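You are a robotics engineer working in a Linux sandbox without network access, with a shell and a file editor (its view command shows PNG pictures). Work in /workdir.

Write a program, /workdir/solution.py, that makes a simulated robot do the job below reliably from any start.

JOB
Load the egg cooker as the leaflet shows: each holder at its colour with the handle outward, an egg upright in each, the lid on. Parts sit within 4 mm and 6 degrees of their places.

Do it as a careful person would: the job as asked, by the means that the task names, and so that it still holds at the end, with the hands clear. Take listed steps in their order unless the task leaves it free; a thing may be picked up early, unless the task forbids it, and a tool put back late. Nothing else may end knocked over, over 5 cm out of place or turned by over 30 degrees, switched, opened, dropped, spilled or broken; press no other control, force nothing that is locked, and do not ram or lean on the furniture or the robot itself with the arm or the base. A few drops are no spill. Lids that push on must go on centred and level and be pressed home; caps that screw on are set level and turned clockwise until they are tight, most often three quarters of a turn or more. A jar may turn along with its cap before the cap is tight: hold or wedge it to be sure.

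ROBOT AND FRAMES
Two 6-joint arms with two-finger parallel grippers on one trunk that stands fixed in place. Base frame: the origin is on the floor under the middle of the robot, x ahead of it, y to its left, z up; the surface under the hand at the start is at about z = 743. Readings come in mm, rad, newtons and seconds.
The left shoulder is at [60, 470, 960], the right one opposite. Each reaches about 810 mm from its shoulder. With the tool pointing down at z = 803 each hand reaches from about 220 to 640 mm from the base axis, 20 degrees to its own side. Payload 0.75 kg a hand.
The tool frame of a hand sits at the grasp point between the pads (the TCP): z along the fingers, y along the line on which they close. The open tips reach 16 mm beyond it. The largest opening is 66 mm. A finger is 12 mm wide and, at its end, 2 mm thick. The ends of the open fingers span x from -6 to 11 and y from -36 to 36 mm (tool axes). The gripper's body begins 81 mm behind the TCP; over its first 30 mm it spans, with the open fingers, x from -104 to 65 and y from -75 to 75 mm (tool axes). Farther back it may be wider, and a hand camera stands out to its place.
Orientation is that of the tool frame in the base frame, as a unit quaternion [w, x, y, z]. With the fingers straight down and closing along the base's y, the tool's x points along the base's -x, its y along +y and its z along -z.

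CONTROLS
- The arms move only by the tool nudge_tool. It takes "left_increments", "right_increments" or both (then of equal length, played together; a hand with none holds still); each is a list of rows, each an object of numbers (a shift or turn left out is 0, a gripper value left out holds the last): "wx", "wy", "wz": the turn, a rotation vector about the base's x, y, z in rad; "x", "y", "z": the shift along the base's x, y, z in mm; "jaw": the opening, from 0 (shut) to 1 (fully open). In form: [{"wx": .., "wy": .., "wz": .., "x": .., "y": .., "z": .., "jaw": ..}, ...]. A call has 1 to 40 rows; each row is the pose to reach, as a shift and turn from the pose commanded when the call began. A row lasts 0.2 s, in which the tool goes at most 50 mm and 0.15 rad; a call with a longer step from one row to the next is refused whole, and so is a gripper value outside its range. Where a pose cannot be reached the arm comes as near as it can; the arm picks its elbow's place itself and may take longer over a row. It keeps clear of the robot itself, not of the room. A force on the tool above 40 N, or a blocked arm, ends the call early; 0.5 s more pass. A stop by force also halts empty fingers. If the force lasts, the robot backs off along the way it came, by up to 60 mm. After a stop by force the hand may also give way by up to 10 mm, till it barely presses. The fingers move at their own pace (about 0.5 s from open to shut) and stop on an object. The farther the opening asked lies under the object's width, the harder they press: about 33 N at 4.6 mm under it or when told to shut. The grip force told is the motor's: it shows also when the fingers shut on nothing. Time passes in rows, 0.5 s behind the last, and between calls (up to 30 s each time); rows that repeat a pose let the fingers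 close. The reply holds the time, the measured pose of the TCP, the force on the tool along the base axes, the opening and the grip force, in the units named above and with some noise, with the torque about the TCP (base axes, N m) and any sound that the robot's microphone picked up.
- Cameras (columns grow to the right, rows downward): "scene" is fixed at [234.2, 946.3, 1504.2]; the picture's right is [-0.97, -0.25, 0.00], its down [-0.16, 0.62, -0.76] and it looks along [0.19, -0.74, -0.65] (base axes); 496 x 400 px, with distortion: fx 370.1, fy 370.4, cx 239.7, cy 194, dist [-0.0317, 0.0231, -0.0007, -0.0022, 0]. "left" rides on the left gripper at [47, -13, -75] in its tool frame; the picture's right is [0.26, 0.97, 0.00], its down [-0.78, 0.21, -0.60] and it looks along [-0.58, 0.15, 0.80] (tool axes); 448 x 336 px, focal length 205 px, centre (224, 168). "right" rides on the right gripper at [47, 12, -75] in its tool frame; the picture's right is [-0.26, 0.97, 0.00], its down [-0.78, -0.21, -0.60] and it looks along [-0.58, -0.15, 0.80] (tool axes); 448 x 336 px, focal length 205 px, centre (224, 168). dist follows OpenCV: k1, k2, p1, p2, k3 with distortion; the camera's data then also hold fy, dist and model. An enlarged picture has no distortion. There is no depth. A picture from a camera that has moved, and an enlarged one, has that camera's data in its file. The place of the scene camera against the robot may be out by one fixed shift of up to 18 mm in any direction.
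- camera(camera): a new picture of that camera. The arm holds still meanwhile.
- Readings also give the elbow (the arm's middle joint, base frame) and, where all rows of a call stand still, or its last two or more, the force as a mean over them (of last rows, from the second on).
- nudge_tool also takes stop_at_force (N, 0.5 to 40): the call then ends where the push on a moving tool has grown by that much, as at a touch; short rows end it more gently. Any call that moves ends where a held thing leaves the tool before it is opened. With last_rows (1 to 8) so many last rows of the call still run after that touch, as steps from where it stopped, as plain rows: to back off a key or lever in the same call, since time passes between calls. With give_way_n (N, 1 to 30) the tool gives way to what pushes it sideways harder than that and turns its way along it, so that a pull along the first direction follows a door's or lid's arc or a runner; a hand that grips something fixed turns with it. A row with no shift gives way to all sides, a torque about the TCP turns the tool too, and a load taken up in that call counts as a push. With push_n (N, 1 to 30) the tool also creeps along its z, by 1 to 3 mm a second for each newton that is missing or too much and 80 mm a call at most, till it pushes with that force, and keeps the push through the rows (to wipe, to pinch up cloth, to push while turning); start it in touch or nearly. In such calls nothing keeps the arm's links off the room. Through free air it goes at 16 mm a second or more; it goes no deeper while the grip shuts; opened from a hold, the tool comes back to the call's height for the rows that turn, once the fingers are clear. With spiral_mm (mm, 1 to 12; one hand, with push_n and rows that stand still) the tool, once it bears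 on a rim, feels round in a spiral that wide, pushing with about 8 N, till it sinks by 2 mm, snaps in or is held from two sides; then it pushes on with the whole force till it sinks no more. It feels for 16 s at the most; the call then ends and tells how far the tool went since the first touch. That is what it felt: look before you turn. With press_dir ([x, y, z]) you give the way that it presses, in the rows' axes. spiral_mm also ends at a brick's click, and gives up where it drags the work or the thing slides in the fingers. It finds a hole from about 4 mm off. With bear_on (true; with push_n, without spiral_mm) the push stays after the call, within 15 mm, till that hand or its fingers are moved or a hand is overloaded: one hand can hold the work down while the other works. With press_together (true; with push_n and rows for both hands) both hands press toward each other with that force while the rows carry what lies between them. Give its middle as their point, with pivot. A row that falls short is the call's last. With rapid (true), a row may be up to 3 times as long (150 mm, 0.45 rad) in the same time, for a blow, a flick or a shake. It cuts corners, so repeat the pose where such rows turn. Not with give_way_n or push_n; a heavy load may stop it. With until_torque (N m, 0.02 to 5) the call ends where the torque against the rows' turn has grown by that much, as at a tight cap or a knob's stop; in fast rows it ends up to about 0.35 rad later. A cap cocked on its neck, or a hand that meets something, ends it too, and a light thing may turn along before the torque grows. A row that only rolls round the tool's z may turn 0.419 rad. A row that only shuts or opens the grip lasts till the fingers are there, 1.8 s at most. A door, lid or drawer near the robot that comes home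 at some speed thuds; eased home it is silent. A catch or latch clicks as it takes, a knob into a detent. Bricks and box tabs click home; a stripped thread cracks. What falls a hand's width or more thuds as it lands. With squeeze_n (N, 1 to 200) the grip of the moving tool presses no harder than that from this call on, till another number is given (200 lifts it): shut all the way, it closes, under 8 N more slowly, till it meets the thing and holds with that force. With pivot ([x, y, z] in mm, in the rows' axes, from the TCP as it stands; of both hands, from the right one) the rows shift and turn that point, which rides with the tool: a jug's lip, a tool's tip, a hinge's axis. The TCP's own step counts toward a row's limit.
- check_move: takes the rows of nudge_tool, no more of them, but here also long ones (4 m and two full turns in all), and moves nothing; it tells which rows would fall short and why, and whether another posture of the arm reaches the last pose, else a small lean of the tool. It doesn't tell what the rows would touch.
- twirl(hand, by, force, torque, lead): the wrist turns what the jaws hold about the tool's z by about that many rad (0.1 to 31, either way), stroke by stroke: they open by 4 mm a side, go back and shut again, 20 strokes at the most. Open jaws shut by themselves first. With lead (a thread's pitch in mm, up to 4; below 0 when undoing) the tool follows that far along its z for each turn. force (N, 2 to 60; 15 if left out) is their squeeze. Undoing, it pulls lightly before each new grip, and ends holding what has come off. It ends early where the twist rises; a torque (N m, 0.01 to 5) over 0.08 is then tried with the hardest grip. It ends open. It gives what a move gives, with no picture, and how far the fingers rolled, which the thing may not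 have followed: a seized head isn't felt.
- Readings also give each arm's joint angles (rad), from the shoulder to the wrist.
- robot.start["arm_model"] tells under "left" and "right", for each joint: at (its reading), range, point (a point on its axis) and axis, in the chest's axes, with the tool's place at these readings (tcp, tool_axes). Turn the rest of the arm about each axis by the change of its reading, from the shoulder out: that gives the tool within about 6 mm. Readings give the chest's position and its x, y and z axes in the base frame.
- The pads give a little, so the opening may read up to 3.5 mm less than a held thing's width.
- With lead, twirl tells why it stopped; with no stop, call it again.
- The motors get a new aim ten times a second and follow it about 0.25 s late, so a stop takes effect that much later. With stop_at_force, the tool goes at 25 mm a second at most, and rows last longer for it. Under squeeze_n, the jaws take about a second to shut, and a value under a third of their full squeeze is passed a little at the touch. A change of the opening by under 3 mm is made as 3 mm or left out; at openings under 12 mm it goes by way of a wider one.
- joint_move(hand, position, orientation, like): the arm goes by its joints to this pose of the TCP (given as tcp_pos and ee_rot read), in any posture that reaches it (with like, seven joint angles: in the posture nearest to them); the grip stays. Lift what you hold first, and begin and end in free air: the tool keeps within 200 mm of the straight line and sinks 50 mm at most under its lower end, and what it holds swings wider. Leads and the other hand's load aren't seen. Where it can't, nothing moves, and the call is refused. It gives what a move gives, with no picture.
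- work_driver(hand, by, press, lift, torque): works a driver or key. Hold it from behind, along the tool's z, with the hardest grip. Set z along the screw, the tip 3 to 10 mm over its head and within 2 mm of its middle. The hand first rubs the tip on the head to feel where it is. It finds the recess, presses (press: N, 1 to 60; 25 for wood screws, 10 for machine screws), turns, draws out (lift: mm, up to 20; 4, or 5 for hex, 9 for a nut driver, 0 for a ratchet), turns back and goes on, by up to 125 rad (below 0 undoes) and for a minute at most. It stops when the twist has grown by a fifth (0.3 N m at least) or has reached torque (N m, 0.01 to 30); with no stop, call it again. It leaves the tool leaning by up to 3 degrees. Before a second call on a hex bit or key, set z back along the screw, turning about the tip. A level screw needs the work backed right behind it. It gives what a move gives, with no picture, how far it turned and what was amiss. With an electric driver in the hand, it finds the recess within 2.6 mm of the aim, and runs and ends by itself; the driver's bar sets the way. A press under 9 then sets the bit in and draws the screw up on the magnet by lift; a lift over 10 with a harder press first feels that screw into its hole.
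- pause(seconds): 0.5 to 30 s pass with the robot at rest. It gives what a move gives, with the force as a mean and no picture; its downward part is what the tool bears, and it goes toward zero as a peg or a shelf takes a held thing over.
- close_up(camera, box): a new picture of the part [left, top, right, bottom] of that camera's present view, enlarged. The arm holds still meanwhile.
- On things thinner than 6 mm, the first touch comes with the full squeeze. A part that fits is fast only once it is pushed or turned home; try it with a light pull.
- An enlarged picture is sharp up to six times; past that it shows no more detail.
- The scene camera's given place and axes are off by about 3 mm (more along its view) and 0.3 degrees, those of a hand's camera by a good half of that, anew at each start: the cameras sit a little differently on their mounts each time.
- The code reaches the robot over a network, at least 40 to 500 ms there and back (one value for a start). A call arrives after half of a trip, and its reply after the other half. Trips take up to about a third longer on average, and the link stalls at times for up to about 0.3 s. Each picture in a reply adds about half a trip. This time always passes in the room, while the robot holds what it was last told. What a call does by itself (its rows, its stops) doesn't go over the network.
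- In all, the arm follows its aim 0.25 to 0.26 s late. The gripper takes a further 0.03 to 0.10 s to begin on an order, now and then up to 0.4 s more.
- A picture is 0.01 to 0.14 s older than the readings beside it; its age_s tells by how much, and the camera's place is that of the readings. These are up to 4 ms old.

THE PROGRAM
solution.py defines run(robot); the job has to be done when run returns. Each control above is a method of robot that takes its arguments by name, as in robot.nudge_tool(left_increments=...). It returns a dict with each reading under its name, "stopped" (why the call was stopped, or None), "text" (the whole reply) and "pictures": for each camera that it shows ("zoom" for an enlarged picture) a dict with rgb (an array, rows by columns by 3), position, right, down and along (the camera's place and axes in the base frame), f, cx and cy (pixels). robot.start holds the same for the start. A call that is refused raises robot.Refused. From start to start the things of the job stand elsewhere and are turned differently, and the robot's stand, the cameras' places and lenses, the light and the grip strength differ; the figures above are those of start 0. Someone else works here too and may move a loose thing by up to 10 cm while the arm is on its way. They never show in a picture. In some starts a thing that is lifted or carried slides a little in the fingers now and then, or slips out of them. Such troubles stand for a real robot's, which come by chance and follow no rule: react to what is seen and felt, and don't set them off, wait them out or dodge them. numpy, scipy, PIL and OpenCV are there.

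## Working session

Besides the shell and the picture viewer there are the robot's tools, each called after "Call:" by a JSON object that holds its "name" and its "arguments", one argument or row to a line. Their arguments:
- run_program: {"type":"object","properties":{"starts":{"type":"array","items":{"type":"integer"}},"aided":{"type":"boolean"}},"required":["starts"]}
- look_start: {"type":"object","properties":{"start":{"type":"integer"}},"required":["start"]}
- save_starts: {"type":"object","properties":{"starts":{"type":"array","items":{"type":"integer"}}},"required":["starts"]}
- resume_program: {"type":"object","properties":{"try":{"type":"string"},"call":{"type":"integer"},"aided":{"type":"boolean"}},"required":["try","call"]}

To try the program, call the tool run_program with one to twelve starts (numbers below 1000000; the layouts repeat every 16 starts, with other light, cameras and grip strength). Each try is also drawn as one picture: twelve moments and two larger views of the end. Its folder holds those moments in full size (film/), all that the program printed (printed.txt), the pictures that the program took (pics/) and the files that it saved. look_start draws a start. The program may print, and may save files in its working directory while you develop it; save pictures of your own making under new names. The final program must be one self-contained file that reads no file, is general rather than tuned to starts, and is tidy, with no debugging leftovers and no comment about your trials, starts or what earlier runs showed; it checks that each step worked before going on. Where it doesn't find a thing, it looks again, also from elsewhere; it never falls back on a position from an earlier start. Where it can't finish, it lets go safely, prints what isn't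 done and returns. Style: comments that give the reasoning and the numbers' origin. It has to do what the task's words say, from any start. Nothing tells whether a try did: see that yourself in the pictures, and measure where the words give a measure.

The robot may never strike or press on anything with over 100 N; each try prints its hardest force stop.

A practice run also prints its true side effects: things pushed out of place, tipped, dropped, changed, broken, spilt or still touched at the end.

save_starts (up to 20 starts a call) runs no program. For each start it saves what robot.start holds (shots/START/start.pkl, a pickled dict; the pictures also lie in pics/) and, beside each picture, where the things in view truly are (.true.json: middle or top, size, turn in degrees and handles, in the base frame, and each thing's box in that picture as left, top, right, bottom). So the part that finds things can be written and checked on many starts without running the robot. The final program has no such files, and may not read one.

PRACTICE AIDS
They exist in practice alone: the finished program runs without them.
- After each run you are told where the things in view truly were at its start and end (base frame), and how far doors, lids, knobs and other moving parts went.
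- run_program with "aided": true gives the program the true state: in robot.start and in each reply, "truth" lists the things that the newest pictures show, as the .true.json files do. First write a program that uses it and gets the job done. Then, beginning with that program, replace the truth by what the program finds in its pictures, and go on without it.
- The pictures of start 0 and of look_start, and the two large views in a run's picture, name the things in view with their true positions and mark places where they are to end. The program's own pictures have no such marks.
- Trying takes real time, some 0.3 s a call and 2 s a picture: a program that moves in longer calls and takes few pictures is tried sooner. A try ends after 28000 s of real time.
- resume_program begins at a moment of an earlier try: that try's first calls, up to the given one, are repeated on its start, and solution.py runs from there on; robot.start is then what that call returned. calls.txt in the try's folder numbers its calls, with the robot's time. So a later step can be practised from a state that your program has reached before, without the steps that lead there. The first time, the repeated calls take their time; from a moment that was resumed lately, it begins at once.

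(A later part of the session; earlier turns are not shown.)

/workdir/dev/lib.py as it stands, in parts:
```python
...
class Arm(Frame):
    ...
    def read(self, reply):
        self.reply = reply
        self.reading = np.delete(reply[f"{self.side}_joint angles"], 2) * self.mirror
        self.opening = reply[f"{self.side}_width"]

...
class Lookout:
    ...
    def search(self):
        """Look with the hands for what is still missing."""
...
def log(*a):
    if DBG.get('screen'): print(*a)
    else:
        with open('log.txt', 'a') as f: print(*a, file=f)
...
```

```bash
cd /workdir && cat > dev/outcomes.py <<'EOF'
import sys,re,glob
kind=sys.argv[1]
for f in sorted(sum([glob.glob(f'/workdir/runs/{a}*/log.txt') for a in sys.argv[2:]],[])):
    T=open(f).read().split('] plan ')
    for seg in T[1:]:
        L=seg.split('\n')
        if kind not in L[0].split(' take')[0]: continue
        m=re.search(r'-> (\w)\w+ (\S+) (.*) lean/roll (\[.*\]) w (\S+) tips (\[.*\])',L[0])
        end=next((i for i,l in enumerate(L) if 'TROUBLE' in l or l.startswith('saved')),len(L)-1)
        closed=[l.split()[2] for l in L[:end] if '] closed' in l]
        hand=[re.search(r'in hand \w+ (\S+ \[.*?\])',l).group(1) for l in L[:end] if 'in hand' in l]
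        tr=[re.search(r'tilt (\S+) truth (.*)',l) for l in L[:end] if '] left ' in l]
        tr=f"est {tr[0].group(1)} true {re.findall(r'\], (\d+),',tr[0].group(2))}" if tr and tr[0] else ''
        t=next((l.split(']')[0][1:] for l in L[1:] if l.startswith('[')),'')
        print(f.split('/')[-2][4:],t,L[0].split(' take')[0][:6],m.group(1),m.group(2),'G' if m.group(3)=='goal' else 's',m.group(4),m.group(5),m.group(6),closed,hand[-1:] ,tr,L[end].split('TROUBLE')[-1][-70:] if 'TROUBLE' in L[end] else '')
EOF
python3 dev/outcomes.py egg 029 | grep -v " r [0-9.]* s .*true \['[0-3]'\] $" | sed 's/; the commanded pose is now the measured one//; s/  */ /g' | cut -c1-200
```

```text
start0 1088 egg l 4.8 G [ 5.7 18. ] 45.0 [ 0.3 -0.9 30.3] ['42.0'] ['42.0 [-0.2 -0.3 -0.4 -1.1 -0.6 0.7]'] est 1.4 true ['1'] 
start0 1214 egg l 1.0 G [-6. 0.] 43.0 [ 0.2 0. 23.5] ['41.8'] ['41.8 [ 0.4 -0.5 -0.8 -1.2 -0.6 0.2]'] est 2.6 true ['3'] 
start0 1350 egg l 4.9 G [-14.2 18. ] 45.0 [-0.8 -0.9 30.3] ['43.1'] ['43.1 [ 1.1 -1.1 1.9 -0.2 -0.4 -0.1]'] est 2.1 true ['3'] 
start0 1477 egg l 4.7 G [ 5.7 -18. ] 45.0 [ 0.3 0.9 30.3] ['42.0'] ['42.0 [ 0.2 0.2 0.6 -1. -0.1 0.1]'] est 1.0 true ['1'] 
start0 1602 egg l 1.0 G [-6. 0.] 43.0 [ 0.2 0. 23.5] ['41.8'] ['41.8 [ 1.7 -0.7 1. -1.6 -0.8 0.3]'] est 3.7 true ['3'] 
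start0 1763 egg l 4.6 G [ 5.7 18. ] 45.0 [ 0.3 -0.9 30.3] ['42.2'] ['42.2 [0.8 2. 0.2 1.6 0. 0.2]'] est 2.3 true ['1'] 
start10 1368 egg l 5.3 G [-23.4 -12. ] 43.0 [-1.2 0.6 30.2] ['41.6'] ['41.6 [0.3 0.1 0.9 0.4 0.7 0.3]'] est 1.7 true ['1'] 
start10 1510 egg l 1.5 G [-18. 0.] 43.0 [ 0.6 0. 23.6] ['41.6'] ['41.6 [ 0.6 0.1 0.1 0.4 -0.7 0.2]'] est 1.2 true ['1'] 
start10 1677 egg l 4.6 G [-23.4 12. ] 43.0 [-1.2 -0.6 30.2] ['41.6'] ['41.3 [ 0.5 0.4 -0.8 1. 0.6 -0.5]'] est 0.6 true ['2'] 
start10 1845 egg l 14.4 G [-5.2 30. ] 45.0 [-0.5 -2.2 32.4] ['43.0'] ['43.0 [ 0.5 1.4 1.1 1. -0.3 0.2]'] est 1.3 true ['3'] 
start10 1981 egg l 1.9 G [-0. -6.] 43.0 [ 0. -0.2 23.5] ['41.6'] ['41.6 [ 0.3 -0.5 1. -1.5 -0.7 -0.1]'] est 6.8 true ['1'] 
start10 2152 egg l 10.6 G [6. 6.] 43.0 [ 0.3 -0.3 30.5] ['41.3'] ['40.9 [-1.1 0.3 -0.4 0.4 1.3 0.2]'] est 1.9 true ['2'] 
start10 2251 egg l 7.1 s [6. 0.] 43.0 [-0.2 0. 23.5] ['41.6'] ['38.1 [ 0.5 4. -12. 4.9 -0.2 -0.1]'] est 0.2 true ['0'] 
start10 2312 egg l 1.7 G [-0. -6.] 43.0 [ 0. -0.2 23.5] ['41.6'] ['41.6 [ 1.2 -1. -1.6 -1.9 -0.8 -0. ]'] est 3.7 true ['3'] 
start11 1194 egg l 4.7 G [-23.4 -12. ] 43.0 [-1.2 0.6 30.2] ['41.8'] ['41.7 [ 0.9 -1.1 -0.9 -2. 1.9 -0.4]'] est 3.6 true ['2'] 
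start11 1301 egg l 1.3 G [-18. 0.] 43.0 [ 0.6 0. 23.6] ['41.5'] ['41.5 [ 1.1 0.3 2.7 1. -1.5 0.1]'] est 1.7 true ['1'] 
start11 1438 egg l 4.7 G [-23.4 12. ] 43.0 [-1.2 -0.6 30.2] ['42.0'] ['42.0 [ 1.6 -0.3 2.7 1.3 -0.5 -0. ]'] est 1.0 true ['1'] 
start11 1583 egg l 12.0 G [-7.5 33. ] 45.0 [-0.9 -3.2 35. ] ['39.8'] [] e held thing left the tool
start11 1661 egg l 5.0 s [36. 0.] 43.0 [-2.9 0. 20.5] ['41.5'] ['41.5 [-0.7 -0.3 -0.4 -0.5 -0.3 0.7]'] est 0.5 true ['1'] 
start11 1721 egg l 1.7 G [-0. -6.] 43.0 [ 0. -0.2 23.5] ['41.5'] ['41.5 [-3.2 -0.9 -1.1 -2.2 0.9 0.1]'] est 5.1 true ['2'] 
start11 1798 egg r 12.1 s [24. 0.] 43.0 [-2. 0. 19.9] ['33.3'] [] e held thing left the tool
start11 2021 egg l 19.2 G [ 2.7 -24. ] 45.0 [ 0.3 2.4 35.5] ['39.4'] [] e held thing left the tool
start11 2164 egg l 6.0 s [-6. -6.] 43.0 [ 0.2 -0.2 23.5] ['41.7'] ['41.7 [-0.4 -1. -0.9 -2.5 1.2 0. ]'] est 0.8 true ['4'] 
start11 2202 egg l 1.5 G [-0. -6.] 43.0 [ 0. -0.2 23.5] ['41.5'] ['41.5 [-2.2 -0.8 2.2 -2.5 2. 0.3]'] est 7.3 true ['2'] 
start11 2300 egg l 13.1 s [42. 0.] 43.0 [-3.3 0. 20.8] ['41.7'] ['41.7 [-1.5 -0.9 0.9 -0.7 -1.6 0.3]'] est 0.5 true ['0'] 
start11 2357 egg l 9.8 G [6. 6.] 43.0 [ 0.5 -0.5 33. ] ['40.6'] ['40.5 [ 0.6 1.1 -1. 1.8 1. -0.1]'] est 2.3 true ['1'] 
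start11 2450 egg r 23.8 s [-24. 0.] 43.0 [ 2. 0. 19.9] ['41.7', '41.7'] ['41.7 [ 1.8 0.3 0.4 -0.3 -0.9 -0.5]'] est 0.0 true [] the egg did not stay where it was put
start11 2625 egg l 5.4 s [-6. -6.] 43.0 [ 0.2 -0.2 23.5] ['41.7'] ['41.7 [-0.5 -2.4 1.5 -2.2 1.3 0.1]'] est 0.5 true ['3'] 
start11 2661 egg l 1.5 G [-0. -6.] 43.0 [ 0. -0.2 23.5] ['41.5'] ['41.5 [-2.8 -1.3 -0. -3. 2.3 -0.1]'] est 4.7 true ['4'] 
start11 2754 egg r 28.0 s [47.2 -9. ] 43.0 [ 2.2 0.3 29.5] [] [] the egg is no longer where it was
start11 2899 egg r 29.6 s [47.2 -9. ] 43.0 [ 0.7 0.1 27.2] [] [] the egg is no longer where it was
start14 1090 egg l 12.1 G [-10.4 -30. ] 45.0 [-0.9 2.2 32.3] ['42.9'] [] e held thing left the tool
start14 1267 egg l 4.5 G [-23.9 -6. ] 43.0 [ 0.8 -0.2 23.7] ['41.6'] ['41.6 [-1.1 0.3 -3.1 0.5 0.6 0.3]'] est 1.0 true ['1'] 
start14 1400 egg l 10.7 G [-23.9 -6. ] 43.0 [-2.4 0.6 35.5] ['38.6'] ['38.1 [-0.6 0. -2.5 0.7 -0.6 -0. ]'] est 1.6 true ['1'] 
start14 1472 egg l 21.0 s [42. 0.] 43.0 [-3.3 0. 20.8] ['41.6'] ['41.6 [-1. 0.2 -0.8 0.1 -0.1 0.2]'] est 0.7 true ['4'] 
start14 1534 egg l 19.6 G [-4.9 36. ] 45.0 [-0.6 -3.5 34.8] ['42.9'] [] e held thing left the tool
start14 1655 egg r 11.7 s [60. 0.] 43.0 [-4.3 0. 22. ] ['40.8', '41.3', '41.6'] ['41.6 [ 2.1 0.8 3.4 1.9 -2.9 -0. ]'] est 87.4 true ['85'] 
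start14 1860 egg l 3.4 G [-12. 0.] 43.0 [-0.6 0. 30.4] ['41.0'] ['41.0 [-1.9 -0.5 -1.3 -0.4 1.3 0.1]'] est 4.2 true ['1'] 
start14 2072 egg l 14.1 G [-0. -6.] 43.0 [-0. 0.6 36. ] ['39.2'] ['39.2 [ 0.4 0.1 -0.5 0.1 -0.1 0.5]'] est 2.4 true ['0'] 
start14 2304 egg l 13.1 G [-13. -30.] 45.0 [-1.2 2.2 32.3] ['42.9'] ['42.7 [-1. 0.3 0.2 0. 0.1 -0.3]'] e held thing left the tool
start14 2419 egg r 21.9 G [-24. 0.] 43.0 [-2.4 0. 35.5] ['38.3', '40.0', '39.7'] ['39.7 [-1.2 0.3 0.3 0.4 0.4 -1.8]'] est 6.5 true ['1'] 
start14 2564 egg l 30.3 G [-41.9 3. ] 43.0 [-4. -0.2 34.5] ['35.4'] [] the fingers shut to 35.4 mm instead of on the egg
start15 2944 egg l 5.9 G [-23.4 -12. ] 43.0 [-1.2 0.6 30.2] ['42.2', '0.0', '0.0'] [] the fingers shut to 0.0 mm instead of on the egg
start15 3102 egg r 22.8 s [78. 0.] 43.0 [-4.9 0. 23.5] ['41.6'] ['41.6 [-0.5 0. -1.3 0.4 1. 0.6]'] est 97.2 true ['87'] 
start15 3146 egg r 5.0 s [42. 0.] 43.0 [-3.3 0. 20.8] ['41.6'] ['41.6 [-0.4 0.5 -0.7 -0.5 -1.8 -0.3]'] est 0.0 true [] 
start15 3210 egg l 2.2 G [-24. 0.] 43.0 [ 0.8 0. 23.7] [] [] the egg is no longer where it was
start15 3424 egg l 4.0 G [-23.4 12. ] 43.0 [-1.2 -0.6 30.2] ['42.0', '0.0', '0.0'] [] the fingers shut to 0.0 mm instead of on the egg
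start15 3658 egg l 10.7 G [-5.2 30. ] 45.0 [-0.5 -2.2 32.4] ['44.1', '1.1', '0.0'] [] the fingers shut to 0.0 mm instead of on the egg
start15 4132 egg l 9.6 s [42. 0.] 43.0 [-3.3 0. 20.8] ['41.6', '41.6'] ['41.6 [-0.9 -0.4 0.9 -0.5 3.4 1.3]'] est 0.0 true [] 
start15 4248 egg l 5.8 G [-23.4 -12. ] 43.0 [-1.2 0.6 30.2] ['39.3', '38.9', '37.8'] ['37.8 [ 17. -0.1 2.1 -2. -19.6 4.8]'] the egg does not fit its place as it is held
start15 4497 egg l 1.4 G [-18. 0.] 43.0 [ 0.6 0. 23.6] ['41.6'] ['41.6 [-0.1 -0. -1.4 0.5 0.3 0. ]'] est 1.7 true ['3'] 
start15 4640 egg l 4.4 G [-17.6 12. ] 43.0 [-0.9 -0.6 30.3] ['42.0'] ['42.0 [ 0.7 1.4 1.5 2. 1.4 -0.1]'] est 0.3 true ['1'] 
start15 4708 egg l 19.7 s [66. 0.] 43.0 [-4.6 0. 22.5] ['41.6'] ['41.6 [ 2. -0.5 -0.8 -0.9 -3.7 0.2]'] est 86.6 true ['86'] 
start15 4760 egg l 13.4 s [30. 0.] 43.0 [-2.5 0. 20.2] ['41.6'] ['41.6 [ 0.5 -0.3 -0.3 -0.1 0.2 -0.4]'] est 0.3 true ['2'] 
start15 4824 egg l 10.7 G [-7.8 30. ] 45.0 [-0.7 -2.2 32.3] ['43.7'] ['43.7 [ 1.2 -1.2 1.8 -0.3 -0.5 -0.4]'] est 1.1 true ['1'] 
start15 4894 egg r 4.4 s [-0. 0.] 43.0 [ 0. 0. 19.5] ['41.6', '41.6'] ['41.6 [-1.6 -2.6 1.5 1.6 1.9 -1.2]'] est 0.0 true [] the egg did not stay where it was put
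start15 5121 egg l 15.1 s [72. 0.] 43.0 [-4.8 0. 23. ] ['41.6'] ['41.6 [ 2.8 0.5 2. 1.7 -11.5 -0.9]'] est 89.0 true ['87'] 
start15 5178 egg l 9.5 s [36. 0.] 43.0 [-2.9 0. 20.5] ['41.6'] ['41.6 [-0.1 -0.4 -0.9 -0.7 0.4 0.1]'] est 1.3 true ['177'] 
start15 5238 egg l 5.4 G [-0. 9.] 43.0 [-0. -0.5 30.5] ['41.4'] ['41.4 [ 1.4 1. 1.7 2.6 -0.5 -0.1]'] est 6.4 true ['178'] 
start3 2162 egg l 6.9 G [-23.4 -12. ] 43.0 [-1.8 0.9 32.5] ['42.4'] ['42.4 [ 3.2 3.3 1.7 4.4 -2.3 2.3]'] est 4.7 true ['4'] 
start3 2320 egg l 1.4 G [-18. 0.] 43.0 [ 0.6 0. 23.6] ['42.0', '0.0'] [] the fingers shut to 0.0 mm instead of on the egg
start3 2448 egg r 14.3 s [78. 0.] 43.0 [-4.9 0. 23.5] ['41.7'] ['41.7 [ 1. -0.6 0.1 -0.7 -2.8 0.7]'] est 96.5 true ['86'] 
start3 2513 egg r 7.7 s [36. 0.] 43.0 [-2.9 0. 20.5] ['41.6'] ['41.6 [-0.1 0.4 -0.1 0.9 -0.9 -0.2]'] est 0.0 true [] 
start3 2613 egg l 4.8 G [-17.6 12. ] 43.0 [-0.9 -0.6 30.3] ['0.0', '0.0', '0.0'] [] the fingers shut to 0.0 mm instead of on the egg
start3 2831 egg l 8.7 G [-8. 27.] 45.0 [-0.7 -2. 32.5] ['43.1', '0.8', '0.0'] [] the fingers shut to 0.0 mm instead of on the egg
start3 3127 egg l 1.7 G [-0. -6.] 43.0 [ 0. -0.2 23.5] ['41.7', '0.0'] [] the fingers shut to 0.0 mm instead of on the egg
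start3 3244 egg r 17.8 s [78. 0.] 43.0 [-4.9 0. 23.5] ['41.5'] ['41.5 [-1.2 -0.4 -0.3 0.5 -0.8 0.6]'] est 95.6 true ['87'] 
start3 3323 egg r 9.8 s [36. 0.] 43.0 [-2.9 0. 20.5] ['41.5'] ['41.5 [ 0.8 0.5 -0.2 0.9 -1. -0.2]'] est 0.0 true [] 
start3 3424 egg l 6.5 G [5.9 9. ] 43.0 [ 0.3 -0.5 30.4] ['41.6', '41.6', '41.6'] ['41.6 [-1.1 -1.6 12.9 0.9 -1.3 1.1]'] the egg is not seen in the hand
start3 3700 egg l 9.9 G [-13.3 -27. ] 45.0 [-1.6 2.6 35.2] ['38.3'] [] the fingers shut to 38.3 mm instead of on the egg
start3 3774 egg l 4.6 s [36. 0.] 43.0 [-2.9 0. 20.5] ['41.6', '41.6'] ['41.6 [-3.7 -0.7 -2.5 -1.3 0.7 0.9]'] est 0.0 true [] 
start3 3907 egg l 1.3 G [-18. 0.] 43.0 [ 0.6 0. 23.6] [] [] the egg is no longer where it was
start3 4093 egg l 4.0 G [-23.4 12. ] 43.0 [-0.4 -0.2 27.4] ['43.6', '0.0', '0.0'] [] the fingers shut to 0.0 mm instead of on the egg
start3 4331 egg l 18.2 s [78. 0.] 43.0 [-4.9 0. 23.5] ['41.7'] ['41.7 [-2. 0.4 0. -0.2 2.5 -0.1]'] est 97.8 true ['94'] 
start3 4407 egg l 5.0 s [42. 0.] 43.0 [-3.3 0. 20.8] ['41.7'] ['41.7 [-1.3 0.5 0.2 -0.9 -1. 1. ]'] est 0.8 true ['3'] 
start3 4498 egg l 1.5 G [-0. -6.] 43.0 [ 0. -0.2 23.5] ['41.6', '0.0', '0.0'] [] the fingers shut to 0.0 mm instead of on the egg
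start3 4690 egg r 11.8 s [42. 0.] 43.0 [-3.3 0. 20.8] ['41.7'] ['41.7 [ 1. -0.3 0.3 -0.8 -0.8 0.1]'] est 1.1 true ['4'] 
start3 4787 egg l 8.2 G [ -5.9 -12. ] 43.0 [ 0.2 -0.4 23.6] ['0.9', '0.0', '0.0'] [] the fingers shut to 0.0 mm instead of on the egg
start3 5113 egg l 6.4 G [-23.4 -12. ] 43.0 [-1.2 0.6 30.2] ['42.0', '42.4', '42.6'] [] est 4.4 true ['1'] 
start3 5237 egg r 5.9 s [-54. 0.] 43.0 [ 4. 0. 21.6] ['41.7'] ['41.7 [ 1. 0.4 -0.9 0.4 0.1 -0.4]'] est 0.0 true [] 
start3 5317 egg l 1.4 G [-18. 0.] 43.0 [ 0.6 0. 23.6] [] [] the egg is no longer where it was
start3 5470 egg l 8.7 s [48. 0.] 43.0 [-3.7 0. 21.2] ['41.6'] ['41.6 [-2. 0.4 -0.7 -0.3 -0.1 0.7]'] est 0.0 true [] the egg did not stay where it was put
start3 5708 egg l 16.6 s [54. 0.] 43.0 [-4. 0. 21.6] ['41.7'] ['41.7 [-0.8 -1.2 -2.9 -2.4 -3.7 0. ]'] est 95.6 true ['94'] 
start3 5806 egg l 12.2 s [42. 0.] 43.0 [-3.3 0. 20.8] ['41.7'] ['41.7 [-2.9 -0.5 -0.9 -0.8 -0.2 0.7]'] est 1.2 true ['94'] 
start3 5897 egg l 8.4 G [-8. 27.] 45.0 [-0.7 -2. 32.5] [] [] the egg is no longer where it was
start3 6052 egg l 8.5 s [ 46.6 -12. ] 43.0 [-1.5 -0.3 24.2] ['42.1', '42.2', '42.1'] ['42.1 [-2.8 2.1 -5.7 0.2 -1. 0.1]'] est 0.0 true [] the egg did not stay where it was put
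start3 6314 egg l 13.5 s [42. 0.] 43.0 [-3.3 0. 20.8] ['41.8', '41.8', '41.8'] ['41.7 [-5.4 0.6 -2.6 -0.9 2.7 0.9]'] est 0.0 true ['93'] 
start3 6478 egg l 10.0 G [ -5.9 -12. ] 43.0 [ 0.2 -0.4 23.6] ['41.8', '41.7', '41.7'] ['41.7 [-3. 5.3 3.6 1. 2.2 1.4]'] the egg is not seen in the hand
start3 6871 egg l 1.3 G [-18. 0.] 43.0 [ 0.6 0. 23.6] ['41.7', '41.7'] ['41.7 [ 2.8 0.6 -3.7 -0.3 0.4 0.9]'] est 1.7 true ['1'] 
start3 6990 egg r 6.7 s [6. 0.] 43.0 [-0.5 0. 19.5] ['41.4', '41.5', '41.5'] ['41.5 [ 0.6 0. 5.2 0.9 -0.8 -0.1]'] est 0.0 true [] the egg did not stay where it was put
start3 7241 egg r 12.4 s [36. 0.] 43.0 [-2.9 0. 20.5] ['41.7'] ['41.7 [ 0.7 0.3 0.6 1. -1.3 -0.3]'] est 0.4 true ['179'] 
start3 7348 egg l 8.5 G [-8. 27.] 45.0 [-0.7 -2. 32.5] ['0.0', '0.0'] [] the fingers shut to 0.0 mm instead of on the egg
start3 7616 egg l 1.6 G [-0. -6.] 43.0 [ 0. -0.2 23.5] ['41.5', '0.0', '0.0'] [] the fingers shut to 0.0 mm instead of on the egg
start3 7891 egg l 10.3 G [5.9 9. ] 43.0 [ 0.5 -0.7 32.9] ['41.8', '0.0', '0.0'] [] the fingers shut to 0.0 mm instead of on the egg
start3 8134 egg l 9.8 s [48. 0.] 43.0 [-1.5 0. 24.2] ['41.5'] ['41.5 [-1.8 -1. 1.7 -2.1 3.6 -0.1]'] est 0.0 true [] the egg did not stay where it was put
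start3 8355 egg l 12.9 s [48. 0.] 43.0 [-3.7 0. 21.2] ['41.7'] ['41.7 [-3.6 -0. 0.1 -2. 2.2 -0.1]'] est 0.0 true [] 
start3 8457 egg l 8.5 G [-8. 27.] 45.0 [-0.7 -2. 32.5] ['0.0', '0.0', '0.0'] [] the fingers shut to 0.0 mm instead of on the egg
start3 8668 egg r 10.8 s [66. 0.] 43.0 [-4.6 0. 22.5] ['41.6'] ['41.6 [ 1.7 -0.5 -0. -0.9 -1.5 0.2]'] est 96.6 true ['94'] 
start3 8798 egg l 1.6 G [-0. -6.] 43.0 [ 0. -0.2 23.5] ['41.4', '0.0', '0.0'] [] the fingers shut to 0.0 mm instead of on the egg
start3 8993 egg r 15.2 s [48. 0.] 43.0 [-3.7 0. 21.2] ['41.7'] ['41.7 [ 0.7 0.1 0.2 0.1 -1. -0. ]'] est 0.0 true [] the egg did not stay where it was put
start3 9323 egg l 4.5 G [-23.4 12. ] 43.0 [-1.2 -0.6 30.2] ['42.4'] ['42.4 [ 1.4 -1.1 1.8 1.9 -0.2 1.6]'] est 2.7 true ['5'] 
start3 9535 egg l 8.4 G [-8. 27.] 45.0 [-0.7 -2. 32.5] ['44.3', '0.0', '0.0'] [] the fingers shut to 0.0 mm instead of on the egg
start3 9928 egg l 10.5 G [5.9 9. ] 43.0 [ 0.3 -0.5 30.4] ['41.6', '0.0', '0.0'] [] the fingers shut to 0.0 mm instead of on the egg
start3 10175 egg l 18.6 s [78. 0.] 43.0 [-4.9 0. 23.5] ['41.7', '41.7', '41.7'] ['41.7 [ 0.5 -0.4 -1.5 -1.6 -1.2 -1.4]'] est 97.1 true ['92'] 
start3 10295 egg l 12.1 s [36. 0.] 43.0 [-2.9 0. 20.5] ['41.6', '41.6', '41.7'] ['41.7 [-4.9 -0.7 0.3 -1.1 0.7 1.8]'] est 0.0 true [] the egg did not stay where it was put
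start3 10631 egg l 1.6 G [-0. -6.] 43.0 [ 0. -0.2 23.5] ['0.0', '0.0', '0.0'] [] the fingers shut to 0.0 mm instead of on the egg
start3 10943 egg l 10.4 G [5.9 9. ] 43.0 [ 0.3 -0.5 30.4] ['41.8', '0.0', '0.0'] [] the fingers shut to 0.0 mm instead of on the egg
start3 11212 egg r 17.9 s [60. 0.] 43.0 [-4.3 0. 22. ] ['41.7'] ['41.7 [ 2.3 1. -0.1 2. -3.5 -0.1]'] est 95.6 true ['94'] 
start3 11372 egg l 8.6 G [-8. 27.] 45.0 [-0.7 -2. 32.5] ['43.6', '0.0'] [] the fingers shut to 0.0 mm instead of on the egg
start3 11694 egg l 20.0 s [78. 0.] 43.0 [-4.9 0. 23.5] ['41.5'] ['41.5 [-0.2 0.2 -3.1 0.4 -2.3 -1.1]'] est 98.0 true ['94'] 
start3 11904 egg l 10.1 G [5.9 9. ] 43.0 [ 0.3 -0.5 30.4] ['42.2', '41.8', '0.0'] [] the fingers shut to 0.0 mm instead of on the egg
start5 1104 egg l 4.3 G [ 5.7 18. ] 45.0 [ 0.3 -0.9 30.3] ['42.1'] ['42.1 [-0.3 -0.9 0.3 0.4 0.5 0.4]'] est 1.8 true ['1'] 
start5 1239 egg l 1.0 G [6. 0.] 43.0 [-0.2 0. 23.5] ['41.7'] ['41.7 [-0.7 0.5 -0.9 0.8 0.5 0.1]'] est 0.7 true ['1'] 
start5 1404 egg l 4.9 G [-14.2 18. ] 45.0 [-0.8 -0.9 30.3] ['42.3'] ['41.5 [-0.5 0. -0.1 0.6 0.9 0.1]'] est 3.0 true ['5'] 
start5 1555 egg l 4.7 G [ 5.7 -18. ] 45.0 [ 0.3 0.9 30.3] ['42.1'] ['42.1 [ 0.3 -0.6 1.2 -2.8 -0. -0.1]'] est 2.6 true ['1'] 
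start5 1679 egg l 1.0 G [6. 0.] 43.0 [-0.2 0. 23.5] ['41.5', '41.5'] ['41.5 [ 0.3 0.1 -3.1 0.1 0.3 0.1]'] est 2.5 true ['2'] 
start5 1850 egg l 4.6 G [ 8.6 18. ] 45.0 [ 0.5 -0.9 30.3] ['40.5', '0.8', '0.0'] [] the fingers shut to 0.0 mm instead of on the egg
start5 2023 egg l 13.4 s [60. 0.] 43.0 [-4.3 0. 22. ] ['41.7'] ['41.7 [ 2. -0.7 0.2 -0.7 -0.9 0.4]'] est 96.2 true ['87'] 
start5 2081 egg l 8.2 s [42. 0.] 43.0 [-3.3 0. 20.8] ['41.7'] ['41.7 [ 4.1 -1. -0.2 -2. -8.6 0.4]'] est 0.9 true ['2'] 
start5 2143 egg l 4.6 G [ 8.6 18. ] 45.0 [ 0.5 -0.9 30.3] ['40.9', '40.6', '0.0'] [] the fingers shut to 0.0 mm instead of on the egg
start5 2407 egg l 4.6 G [ 8.6 18. ] 45.0 [ 0.5 -0.9 30.3] ['42.4'] ['42.3 [ 1.8 -1.3 -1.1 -2.2 -0.8 0.1]'] est 3.9 true ['4'] 
start9 1253 egg l 4.4 G [-23.4 -12. ] 43.0 [-1.2 0.6 30.2] ['41.9'] ['41.9 [-0.4 0.7 -0.4 1.1 1.2 0.2]'] est 1.1 true ['1'] 
start9 1402 egg l 1.0 G [-6. 0.] 43.0 [ 0.2 0. 23.5] ['41.6'] ['41.6 [ 0.7 0.1 -0. 0.2 -0.8 -0.4]'] est 1.8 true ['0'] 
start9 1568 egg l 4.8 G [-14.2 18. ] 45.0 [-0.8 -0.9 30.3] ['41.4'] ['41.4 [ 1.5 0.3 -2.8 0. 0.1 -0.5]'] est 0.9 true ['1'] 
start9 1723 egg l 4.7 G [ 5.7 -18. ] 45.0 [ 0.3 0.9 30.3] ['42.0'] ['42.0 [ 2. -0.6 -0.7 -1.3 0. 0.4]'] est 4.0 true ['1'] 
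start9 1878 egg l 1.0 G [6. 0.] 43.0 [-0.2 0. 23.5] ['41.6'] ['41.6 [ 0.9 -0.1 -0.7 -0.5 0.5 0.1]'] est 2.1 true ['2'] 
start9 2039 egg l 4.5 G [ 5.7 18. ] 45.0 [ 0.3 -0.9 30.3] ['42.1'] ['42.1 [ 1. 0.7 0.5 1.3 -0.7 -0.1]'] est 2.4 true ['1'] 
```

```bash
cd /workdir && for s in 3 15 5 0; do echo == $s; grep -h "\] plan\|at grasp\|\] closed" runs/029_start$s/log.txt | sed 's/take.*->//; s/ w [0-9].*//; s/  */ /g; s/truth.*\], \([0-9]*\),.*/T\1/; s/est \[.*\] tilt//' | awk '/plan/{printf "\n"} {sub(/^\[[0-9]*\]/,""); printf "%s", $0}' | sed 's/at grasp \[[^]]*\]//g' | head -34 | cut -c1-230; done; head -c 1500 runs/029_start3/calls.txt; ls runs/029_start3 | grep -v "^fit\|^job"
```

```text
== 3

 plan element guard left 0.1 goal lean/roll [-12. 0.]  closed 3.5 [ 0.5 1.1 -0.1 -0.2 0.3 0.4] 
 plan holder grid left 0.1 goal lean/roll [-12. 0.]  closed 3.3 [ 1.5 -0.1 0.4 -0. 0.3 -0.1] 
 plan black holder right 11.5 [290. 30.] lean/roll [-0. 0.]  closed 10.9 [ 0.8 -0.8 0.6 0.1 0.4 -0.2] 
 plan black holder left 8.7 goal lean/roll [60. 0.]  closed 10.9 [-0.7 0.4 0.1 0. -0.3 0.1] 
 plan white holder right 6.3 [290. 165.] lean/roll [24. 0.]  closed 11.0 [ 0.5 -0.3 -0.8 -0.1 0.4 -0.2] 
 plan white holder left 3.5 goal lean/roll [-36. 0.]  closed 10.9 [ 0.7 -0.7 0.6 0.1 0.4 0.1] 
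 plan blue holder right 4.3 [290. 165.] lean/roll [-30. 0.]  closed 10.9 [ 0.7 1.1 0.3 0.1 0.3 -0.1] 
 plan blue holder left 1.3 goal lean/roll [-24. 0.]  closed 10.9 [ 0.7 0.6 -0.2 -0.2 0. -0.1] 
 plan black holder right 10.0 goal lean/roll [-54. 0.]  closed 17.1 [ 1.4 0.2 -0.8 -0.1 0.7 -0. ] 
 plan green holder right 0.4 goal lean/roll [-24. 0.]  closed 10.9 [ 0.5 -0.2 0.1 -0. 0. -0.2] 
 plan yellow holder right 2.6 goal lean/roll [-42. 0.]  closed 16.9 [ 0.8 -0.4 0.4 0.2 0.2 -0.2] 
 plan red holder right 2.5 [305. -15.] lean/roll [-6. 0.]  closed 10.9 [ 0.4 -0.6 -0.5 0. 0.2 -0.1] 
 plan red holder left 0.0 goal lean/roll [-0. 0.]  closed 11.0 [ 0.8 -3.4 0.7 1.1 1.1 1.1] 
 plan yellow holder right 7.8 [305. -15.] lean/roll [20. 0.]  closed 49.0 [ 0.6 0.9 0.2 -0.2 0.3 0. ] 
 plan yellow holder left 0.0 goal lean/roll [-0. 0.]  closed 11.0 [ 2. -1.5 0.2 0.6 0.8 0.7] 
 plan red holder left 0.0 goal lean/roll [-0. 0.]  closed 11.1 [ 5.5 -1.2 7.3 1.2 2.3 1.1]   closed 11.1 [-0.5 1.7 7.4 0.3 0.6 0.6]   closed 11.1 [ 4.1 -1.3 9.4 1.1 1.8 0.4] 
 plan red holder left 0.0 goal lean/roll [-0. 0.]  closed 11.1 [ 2.6 -0.5 6.3 0.3 1.1 0.8]   closed 11.2 [-2.2 2.9 11.2 -0.2 0.2 0.8]   closed 11.2 [-4.1 5.1 11. -0.5 0. 0.3] 
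 plan red holder left 0.0 goal lean/roll [-0. 0.]  closed 11.1 [ 1.9 -0.3 6.6 0.7 0.9 0.4]   closed 11.1 [ 2.8 -0.5 5.7 0.4 1.1 0.4]   closed 11.1 [ 1.3 -1.3 6.7 0.7 0.9 0.3] 
 plan egg right 9.0 [290. -15.] lean/roll [-0. 0.]  closed 41.5 [-0.9 -0.8 -0.3 0. -0.3 0.1]  0.0 T1
 plan egg left 6.9 goal lean/roll [-23.4 -12. ]  closed 42.4 [ 1.8 -3.3 0.9 1.1 1.4 0.8]  0.8 T10
 plan egg right 3.9 [320. 0.] lean/roll [-0. 0.]  closed 41.7 [-0.7 -0.2 -0.3 -0.3 0.1 -0.3]  0.0 T0
 plan egg left 1.4 goal lean/roll [-18. 0.]  closed 42.0 [ 4. -3.7 0.6 1.1 1.5 1.3]  0.8 T11  closed 0.0 [ 2.8 -4.5 1.7 1.6 1.3 1.1]  0.8 truth []
 plan egg right 14.3 [274.9 41.2] lean/roll [78. 0.]  closed 41.7 [-1.6 0.5 0.4 -0.1 -0.5 -0.4]  95.0 T91
 plan egg right 7.7 [290. 15.] lean/roll [36. 0.]  closed 41.6 [ 1. 0.5 -0.4 -0.1 0.2 -0.4]  94.3 T87
 plan egg left 4.8 goal lean/roll [-17.6 12. ]  closed 0.0 [5.9 0.1 8.9 0.9 2.4 0.8]  1.9 T91  closed 0.0 [ 3. -3.4 9.9 1.5 1.4 0.4]  1.9 truth []  closed 0.0 [ 6. -4.9 8.2 0.7 1.7 0.1]  1.9 truth []
 plan egg right 11.3 [350. 0.] lean/roll [6. 0.]  closed 41.7 [-1. 0.8 2.7 -0.2 0. -0.1]  0.0 T0
 plan egg left 8.7 goal lean/roll [-8. 27.]  closed 43.1 [ 4.6 -0.5 1. 0.2 2.4 1.6]  0.1 T2  closed 0.8 [2.7 1.1 2.4 0.2 2.3 0.9]  0.1 truth []  closed 0.0 [ 2.8 -1.2 2. 0.7 2. 1.1]  0.1 truth []
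 plan egg right 5.2 [275. -30.] lean/roll [36. 0.]  closed 41.6 [ 0.4 0.3 -0.3 -0. 0. -0.2]  90.5 T89
 plan egg left 1.7 goal lean/roll [-0. -6.]  closed 41.7 [-1.6 -0.2 4. 1.3 1.5 1.3]  1.1 T1  closed 0.0 [ 0.5 -0.7 3.4 0.5 1.5 0.1]  1.1 truth []
 plan egg right 17.8 [259.9 -3.8] lean/roll [78. 0.]  closed 41.5 [ 0.8 1.1 1. -0.4 0.1 -0.2]  93.3 T94
 plan egg right 9.8 [275. -30.] lean/roll [36. 0.]  closed 41.5 [-0.2 -0.5 -0.2 0.1 0.1 -0.3]  94.1 T88
 plan egg left 6.5 goal lean/roll [5.9 9. ]  closed 41.6 [-0.9 -0.3 10.3 0.5 1. 0.3]  2.6 T92  closed 41.6 [-1.8 -0.6 12.4 0.9 1. 0.3]  2.6 T88  closed 41.6 [-3.2 0.3 12.9 0.7 1.1 1.4]  2.6 T90
 plan black holder right 11.5 goal lean/roll [-54. 0.]  closed 17.1 [ 0.5 -0.1 -0.8 -0. -0. -0. ] 
== 15

 plan element guard left 0.1 goal lean/roll [-12. 0.]  closed 3.6 [-0. -0.5 -0.3 0.3 0.3 0.3] 
 plan holder grid left 3.1 goal lean/roll [-12. 0.]  closed 43.3 [ 0.2 0.8 -1.6 -0.2 0.7 0.1] 
 plan black holder right 12.7 [305. 120.] lean/roll [-18. 0.]  closed 10.9 [ 1.2 1.1 -0.2 -0.2 0.3 0.1] 
 plan black holder left 10.0 goal lean/roll [-54. 0.]  closed 16.8 [ 1. -0.2 -0.8 -0.1 0.4 0.1] 
 plan white holder right 15.3 [305. 120.] lean/roll [-48. 0.]  closed 10.9 [-1.4 0.3 -1.9 -0.1 0.2 -0.7] 
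 plan white holder left 5.1 goal lean/roll [-36. 0.]  closed 16.8 [ 1.8 -0.1 -0.5 -0.2 0.2 -0.2] 
 plan blue holder right 5.4 [305. 120.] lean/roll [12. 0.]  closed 10.9 [ 1.2 -0.1 -0.8 -0.1 0.4 -0. ] 
 plan blue holder left 2.8 goal lean/roll [-24. 0.]  closed 16.8 [ 0.2 -1. 0.4 0.1 0.1 0. ] 
 plan green holder right 2.3 goal lean/roll [-36. 0.]  closed 16.8 [ 0.7 -0.1 -0. -0.1 0.2 0.1] 
 plan yellow holder left 0.0 goal lean/roll [-0. 0.]  closed 10.9 [ 1.3 -1. 0.7 0.2 1.3 1. ] 
 plan red holder right 2.5 [305. 0.] lean/roll [-0. 0.]  closed 10.9 [ 1.3 -0.3 0.2 0.2 0.2 -0. ] 
 plan red holder left 0.0 goal lean/roll [-0. 0.]  closed 10.9 [-0.7 0.3 0.9 0.4 0.8 0.5] 
 plan green holder right 2.3 goal lean/roll [-36. 0.]  closed 17.0 [ 1.6 -1.1 0.1 -0. 0.2 0.4] 
 plan red holder left 0.0 goal lean/roll [-0. 0.]  closed 11.1 [ 1.2 -1.2 5.9 -0.1 1.3 1.4]   closed 11.1 [ 2.4 -2.2 2. 0.1 1.8 0.3] 
 plan green holder left 0.2 goal lean/roll [-18. 0.]  closed 10.9 [4.9 0.7 1.6 0.2 1.2 0.9]   closed 10.9 [ 3. 1.2 1. -0. 1.3 1. ] 
 plan red holder left 0.0 goal lean/roll [-0. 0.]  closed 10.9 [ 4.1 -2.1 2.7 0.8 1.4 0.6]   closed 11.1 [ 0.9 -2.7 1.3 0.4 0.7 0.8] 
 plan red holder left 0.0 goal lean/roll [-0. 0.]  closed 12.2 [ 3. -7.7 1.3 1.2 2.8 0.2] 
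 plan red holder left 0.0 goal lean/roll [-0. 0.]  closed 11.3 [ 4.1 -3.7 3.7 0.8 2.1 0.4]   closed 11.1 [ 3. -1.2 4.2 0.7 1.5 0.5]   closed 11.1 [ 3.3 -1.2 6.6 0.4 1.4 0.6] 
 plan red holder left 0.0 goal lean/roll [-0. 0.]  closed 11.1 [ 6.2 -2.5 5.6 0.9 2.4 1.2]   closed 11.1 [ 2.5 -2.3 10.9 0.9 2.3 0.7]   closed 11.1 [ 1.2 -0.8 6.6 0. 1.9 0.8] 
 plan red holder left 0.0 goal lean/roll [-0. 0.]  closed 11.1 [ 0.3 -3.9 5.5 0.6 1.6 0.7]   closed 11.1 [-0.2 -3.2 6. 0.5 1.4 1.2]   closed 11.1 [ 4.1 -4.1 6.4 1. 2.4 0.1] 
 plan egg right 9.0 [ 275. -120.] lean/roll [-0. 0.]  closed 41.6 [-0.2 0.2 -0.2 -0. 0.2 0.4]  0.0 T0
 plan egg left 5.9 goal lean/roll [-23.4 -12. ]  closed 42.2 [8.8 0.1 9.8 0.8 1.5 0.4]  0.5 T6  closed 0.0 [ 4.5 4.3 4.1 -0.2 1.7 0.8]  0.5 truth []  closed 0.0 [ 2.6 3.4 3.1 -0.2 1. 0.5]  0.5 truth []
 plan egg right 22.8 [ 244.8 -120. ] lean/roll [78. 0.]  closed 41.6 [ 1.2 0.4 -0.3 -0.4 0.3 -0.5]  96.5 T94
 plan egg right 5.0 [ 275. -120.] lean/roll [42. 0.]  closed 41.6 [ 1. -0.8 0.9 0.2 0.4 -0.1]  93.6 T87
 plan egg left 2.2 goal lean/roll [-24. 0.]
 plan egg right 7.6 [ 275. -120.] lean/roll [42. 0.]  closed 41.6 [ 0.2 -0.3 -0.6 0.1 0.2 -0.2]  88.1 T86
 plan egg left 4.0 goal lean/roll [-23.4 12. ]  closed 42.0 [ 5.4 -0.8 3.3 0.2 1.1 0.6]  1.6 T3  closed 0.0 [ 6.3 0.5 -0. -0.3 1.8 1. ]  1.6 truth []  closed 0.0 [ 7.7 -4.6 6.4 0.3 1.3 0.4]  1.6 truth []
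 plan egg right 13.3 [245. -75.] lean/roll [-0. 0.]  closed 41.8 [ 1.5 0.3 0.1 -0.1 0.4 -0.2]  0.0 T0
 plan egg left 10.7 goal lean/roll [-5.2 30. ]  closed 44.1 [ 5.5 0.2 2.4 -0.6 1.4 0.5]  0.2 T1  closed 1.1 [ 7.6 0.8 1. -0.4 2. 0.8]  0.2 truth []  closed 0.0 [ 6.3 -2.8 -0.2 -0.2 1.7 0.8]  0.2 truth []
 plan red holder left 0.0 goal lean/roll [-0. 0.]  closed 10.9 [-2.8 -3. -1.6 1.4 0.4 1.6] 
 plan egg left 9.6 [320. 0.] lean/roll [42. 0.]  closed 41.6 [ 4. 3. -1.4 0.3 2. 1.4]  88.5 T91  closed 41.6 [ 0.9 2.7 -1.7 -0.2 1.3 1.5]  88.5 T90
 plan egg left 5.8 goal lean/roll [-23.4 -12. ]  closed 39.3 [5.1 0.9 4.4 0.4 1.5 1. ]  0.8 T86  closed 38.9 [3.7 3.8 2.9 0. 1.3 1.1]  0.8 T89  closed 37.8 [ 3.4 -0.2 2.9 0. 1.1 0.9]  0.8 T89
 plan egg right 4.1 [260. 30.] lean/roll [-0. 0.]  closed 41.8 [ 1.5 2.6 -1.7 -0.6 0.4 -1.3]  0.0 T0
== 5

 plan element guard left 0.0 goal lean/roll [-0. 0.]  closed 3.4 [ 0.2 0.8 1. -0.4 0. -0.2] 
 plan holder grid left 3.4 goal lean/roll [48. 0.]  closed 3.3 [-1. 0. 0.8 0. 0.1 -0.1] 
 plan black holder left 3.3 goal lean/roll [-30. 0.]  closed 16.9 [ 1.1 0.5 -0.5 0. 0.4 0.4] 
 plan white holder right 6.9 [290. 30.] lean/roll [42. 0.]  closed 16.9 [ 5.5 -2.5 -3.2 0.2 0.7 -0. ]   closed 16.9 [ 2.9 -1.4 -3.6 0.1 0. 0.3]   closed 16.9 [ 0.9 -0. -0.6 -0. 0. 0. ] 
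 plan white holder left 1.8 goal lean/roll [-30. 0.]  closed 10.9 [-0.1 -0.2 -0. 0.1 0.1 0. ] 
 plan blue holder right 2.7 [290. 30.] lean/roll [-0. 0.]  closed 10.9 [ 0.4 0.6 1.1 -0. -0.1 -0. ] 
 plan blue holder left 0.2 goal lean/roll [-18. 0.]  closed 10.9 [ 0.4 1.4 1. -0.2 0.3 0.3] 
 plan green holder right 4.3 [290. 30.] lean/roll [-54. 0.]  closed 10.9 [ 2.1 -0.3 0. 0. 0.3 0.5] 
 plan green holder left 0.0 goal lean/roll [-0. 0.]  closed 10.9 [ 0.2 0.7 -1.5 -0.3 0.1 0.3] 
 plan yellow holder left 0.2 goal lean/roll [-18. 0.]  closed 10.9 [ 0.2 0.9 -1.8 -0.2 0.1 0.3] 
 plan red holder right 2.5 [305. -15.] lean/roll [-0. 0.]  closed 10.9 [-0.3 0.1 -3. -0.1 0.3 -0. ] 
 plan red holder left 0.0 goal lean/roll [-0. 0.]  closed 10.9 [-0.4 1.5 -1.4 -0.2 0. -0.1] 
 plan egg right 6.8 [290. -15.] lean/roll [-0. 0.]  closed 41.5 [ 1.9 -0.5 -0.6 -0.1 0.3 0.3]  0.0 T0
 plan egg left 4.3 goal lean/roll [ 5.7 18. ]  closed 42.1 [-1.3 0.1 0.5 -0.2 -0.5 0.4]  0.3 T1
 plan egg right 3.5 [320. 0.] lean/roll [-0. 0.]  closed 41.7 [-1. -0.5 -1.4 0.1 -0.1 -0.1]  0.0 T0
 plan egg left 1.0 goal lean/roll [6. 0.]  closed 41.7 [ 0.2 -0.3 -0.9 -0. 0. 0. ]  0.7 T0
 plan egg right 7.5 [320. 0.] lean/roll [-0. 0.]  closed 41.7 [-1.9 0.8 3.2 -0.4 -0.1 -0.2]  0.0 T0  closed 41.7 [ 1.5 -0.9 -5.8 -0. 0.3 0. ]  0.0 T3  closed 41.7 [-0. 0.3 -0.5 -0.1 0.1 0. ]  0.0 T0
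 plan egg left 4.9 goal lean/roll [-14.2 18. ]  closed 42.3 [-0.4 -0.2 -1.3 0.1 0.1 0.1]  0.7 T1
 plan egg right 7.2 [320. 0.] lean/roll [-0. 0.]  closed 41.5 [-0.1 0. 0.3 -0.1 0.1 -0.1]  0.0 T0
 plan egg left 4.7 goal lean/roll [ 5.7 -18. ]  closed 42.1 [-0.1 0.9 1. -0.2 0.1 0.1]  0.5 T2
 plan egg right 4.1 [320. 0.] lean/roll [18. 0.]  closed 41.5 [-2.2 0.4 2.2 -0.2 0.1 -0.1]  0.0 T0
 plan egg left 1.0 goal lean/roll [6. 0.]  closed 41.5 [-3.8 -0.2 -6.6 -0. -0.5 0.2]  0.6 T1  closed 41.5 [-1.4 0.9 -3.1 -0.2 -0.2 0.1]  0.6 T1
 plan egg right 7.9 [320. 0.] lean/roll [18. 0.]  closed 41.5 [-2.3 0.3 2.2 -0.3 -0. -0.1]  0.0 T0
 plan egg left 4.6 goal lean/roll [ 8.6 18. ]  closed 40.5 [ 5. -1.8 -5.3 0.2 0.2 0.3]  1.3 T4  closed 0.8 [ 2.6 0.3 -2.5 -0.3 -0. 0.5]  1.3 truth []  closed 0.0 [ 2.4 -0.6 -1.7 -0. 0. -0.1]  1.3 truth []
 plan egg left 13.4 [290. 104.8] lean/roll [60. 0.]  closed 41.7 [ 0.1 2.6 -1.9 -0.3 0.2 0.2]  88.6 T89
 plan egg left 8.2 [290. 15.] lean/roll [42. 0.]  closed 41.7 [ 0.8 0.7 0.1 -0.1 -0.1 0.2]  93.5 T87
 plan egg left 4.6 goal lean/roll [ 8.6 18. ]  closed 40.9 [-3.5 0.9 -3.7 0.1 -0.8 -0.2]  1.7 T2  closed 40.6 [-2.6 1.6 -5.2 -0.1 -0.1 -0.4]  1.7 T2  closed 0.0 [-2.3 0.8 -4.6 0. -0.2 0.1]  1.7 truth []
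 plan egg right 8.1 [305. 0.] lean/roll [30. 0.]  closed 41.5 [-0.3 1.2 -0.3 -0.7 -0. -0.4]  90.5 T88
 plan egg left 4.6 goal lean/roll [ 8.6 18. ]  closed 42.4 [ 1.4 2.9 -0.9 -0.3 0. 0.4]  1.1 T6
 plan lid left 0.3 goal lean/roll [18. 0.]  closed 20.6 [ 1.3 1.4 -2.6 -0.2 0.1 -0.2] 
== 0

 plan element guard left 0.0 goal lean/roll [-0. 0.]  closed 3.5 [ 0.5 1.4 0.4 -0.3 0. 0. ] 
 plan holder grid left 0.0 goal lean/roll [-0. 0.]  closed 3.3 [ 0.1 -0.3 0.1 -0.2 0.1 0.1] 
 plan black holder right 7.1 [290. -90.] lean/roll [-0. 0.]  closed 11.0 [-0.7 -0.1 -0.3 -0. -0.1 -0.3] 
 plan black holder right 4.1 goal lean/roll [66. 0.]  closed 11.0 [ 0.5 0.1 0.1 0.2 -0. -0.4] 
 plan white holder right 8.8 [290. -90.] lean/roll [-48. 0.]  closed 16.9 [-0.8 -0.6 -0.7 0.2 -0. -0.3] 
 plan white holder left 1.5 goal lean/roll [-24. 0.]  closed 11.0 [1. 0.5 1.7 0.2 0. 0.1] 
 plan blue holder right 2.6 [ 305. -105.] lean/roll [-0. 0.]  closed 11.0 [ 1.2 -0. -1.4 0. 0.3 0. ] 
 plan blue holder left 0.1 goal lean/roll [-12. 0.]  closed 11.0 [ 2.1 0.4 2.1 0. 0.4 -0. ] 
 plan green holder right 0.2 goal lean/roll [-18. 0.]  closed 11.0 [ 0. 0.2 -0.1 0. -0. -0.1] 
 plan yellow holder left 0.0 goal lean/roll [-0. 0.]  closed 11.0 [-0.6 0.2 -1.7 -0.2 0.1 -0. ] 
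 plan red holder right 2.7 [290. -15.] lean/roll [18. 0.]  closed 11.0 [-1.3 -0.6 1.9 -0.1 -0.1 0.1] 
 plan red holder left 0.0 goal lean/roll [-0. 0.]  closed 11.0 [ 0.5 1.3 0.7 -0.5 0.2 0. ] 
 plan egg right 7.4 [290. -15.] lean/roll [-0. 0.]  closed 41.6 [ 1.4 0. 0.5 0.1 0.2 -0.1]  0.0 T0
 plan egg left 4.8 goal lean/roll [ 5.7 18. ]  closed 42.0 [-0.1 -0.2 -0.7 0.1 -0.6 0.2]  0.6 T1
 plan egg right 3.6 [290. -15.] lean/roll [-0. 0.]  closed 41.6 [0.1 0.8 0.4 0.1 0.3 0.1]  0.0 T0
 plan egg left 1.0 goal lean/roll [-6. 0.]  closed 41.8 [-0.1 1. -1.9 -0.4 0.2 0.4]  0.9 T3
 plan egg right 7.3 [290. -15.] lean/roll [-0. 0.]  closed 41.6 [ 1.9 0.2 0.5 0. 0.4 -0.5]  0.0 T0
 plan egg left 4.9 goal lean/roll [-14.2 18. ]  closed 43.1 [1.1 0.8 2.2 0. 0.2 0.2]  0.3 T3
 plan egg right 7.2 [290. -15.] lean/roll [-0. 0.]  closed 41.6 [ 0.9 -0.1 -0.8 0.1 0.7 -0.4]  0.0 T0
 plan egg left 4.7 goal lean/roll [ 5.7 -18. ]  closed 42.0 [ 0.1 0.4 -0.2 -0.3 -0.1 0. ]  0.9 T1
 plan egg right 3.9 [290. -15.] lean/roll [-24. 0.]  closed 41.8 [-4.6 -0.3 -3.9 0. -0.6 -0.1]  0.0 T1  closed 41.8 [-1.9 -0.2 -1.6 0. -0.2 -0.1]  0.0 T1
 plan egg left 1.0 goal lean/roll [-6. 0.]  closed 41.8 [ 1. 1.7 0.8 -0. 0.3 0.4]  0.3 T5
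 plan egg right 11.0 [290. -15.] lean/roll [-47.7 6. ]  closed 41.6 [ 2.8 -1.1 0.5 0.3 0.1 -0.2]  0.0 T4
 plan egg left 4.6 goal lean/roll [ 5.7 18. ]  closed 42.2 [ 0.2 0.2 -0.4 -0.1 -0. 0.3]  0.9 T2
 plan lid left 0.4 goal lean/roll [24. 0.]  closed 20.7 [-1.6 -1.8 2.6 0.2 0.1 0.5] 
1 0.9 s joint_move
2 2.0 s joint_move
3 6.8 s nudge_tool
4 11.5 s nudge_tool
5 15.6 s nudge_tool
6 16.0 s close_up
7 16.5 s close_up
8 17.1 s close_up
9 17.8 s close_up
10 18.3 s close_up
11 18.8 s close_up
12 19.5 s close_up
13 20.0 s close_up
14 20.6 s close_up
15 21.1 s close_up
16 21.7 s close_up
17 22.3 s close_up
18 22.9 s close_up
19 23.4 s close_up
20 24.0 s close_up
21 24.6 s close_up
22 25.2 s close_up
23 25.9 s close_up
24 26.4 s close_up
25 58.3 s nudge_tool
26 62.8 s nudge_tool
27 63.2 s camera
28 68.2 s nudge_tool
29 72.8 s nudge_tool
30 77.2 s nudge_tool
31 77.6 s camera
32 82.6 s nudge_tool
33 87.0 s nudge_tool
34 87.4 s camera
35 93.9 s nudge_tool
36 94.2 s camera
37 98.7 s nudge_tool
38 102.5 s nudge_tool
39 102.9 s camera
40 108.4 s nudge_tool
41 113.4 s nudge_tool
42 117.7 s nudge_tool
43 122.0 s nudge_tool
44 122.4 s camera
45 128.0 s nudge_tool
46 133.0 s nudge_tool
47 137.9 s nudge_tool
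48 138.4 s camera
49 144.4 s nudge_tool
50 149.9 s nudge_tool
51 150.3 s camera
52 154.8 s nudge_tool
53 158.8 s nudge_tool
54 159.2 s camera
55 164.3 s nudge_tool
56 164.7 s camera
57 169.5 s nudge_tool
58 173.5 s nudge_tool
59 174.0 s camera
60 176.1 s nudge_tool
61 176.6 s camera
62 178.1 s nudge_tool
63 178.4 s camera
64 180.1 s nudge_tool
65 181.2 s nudge_tool
66 182.9 s nudge_tool
67 186.6 s nudge_tool
68 186.9 s camera
69 191.3 s nudge_tool
70 195.4 s nudge_tool
71 195.7 s camera
72 196.4 s close_up
73 196.9 s close_up
74 197.5 s close_up
75 198.2 s close_up
76 19calls.txt
film
film.png
log.txt
pics
printed.txt
solution.py
```

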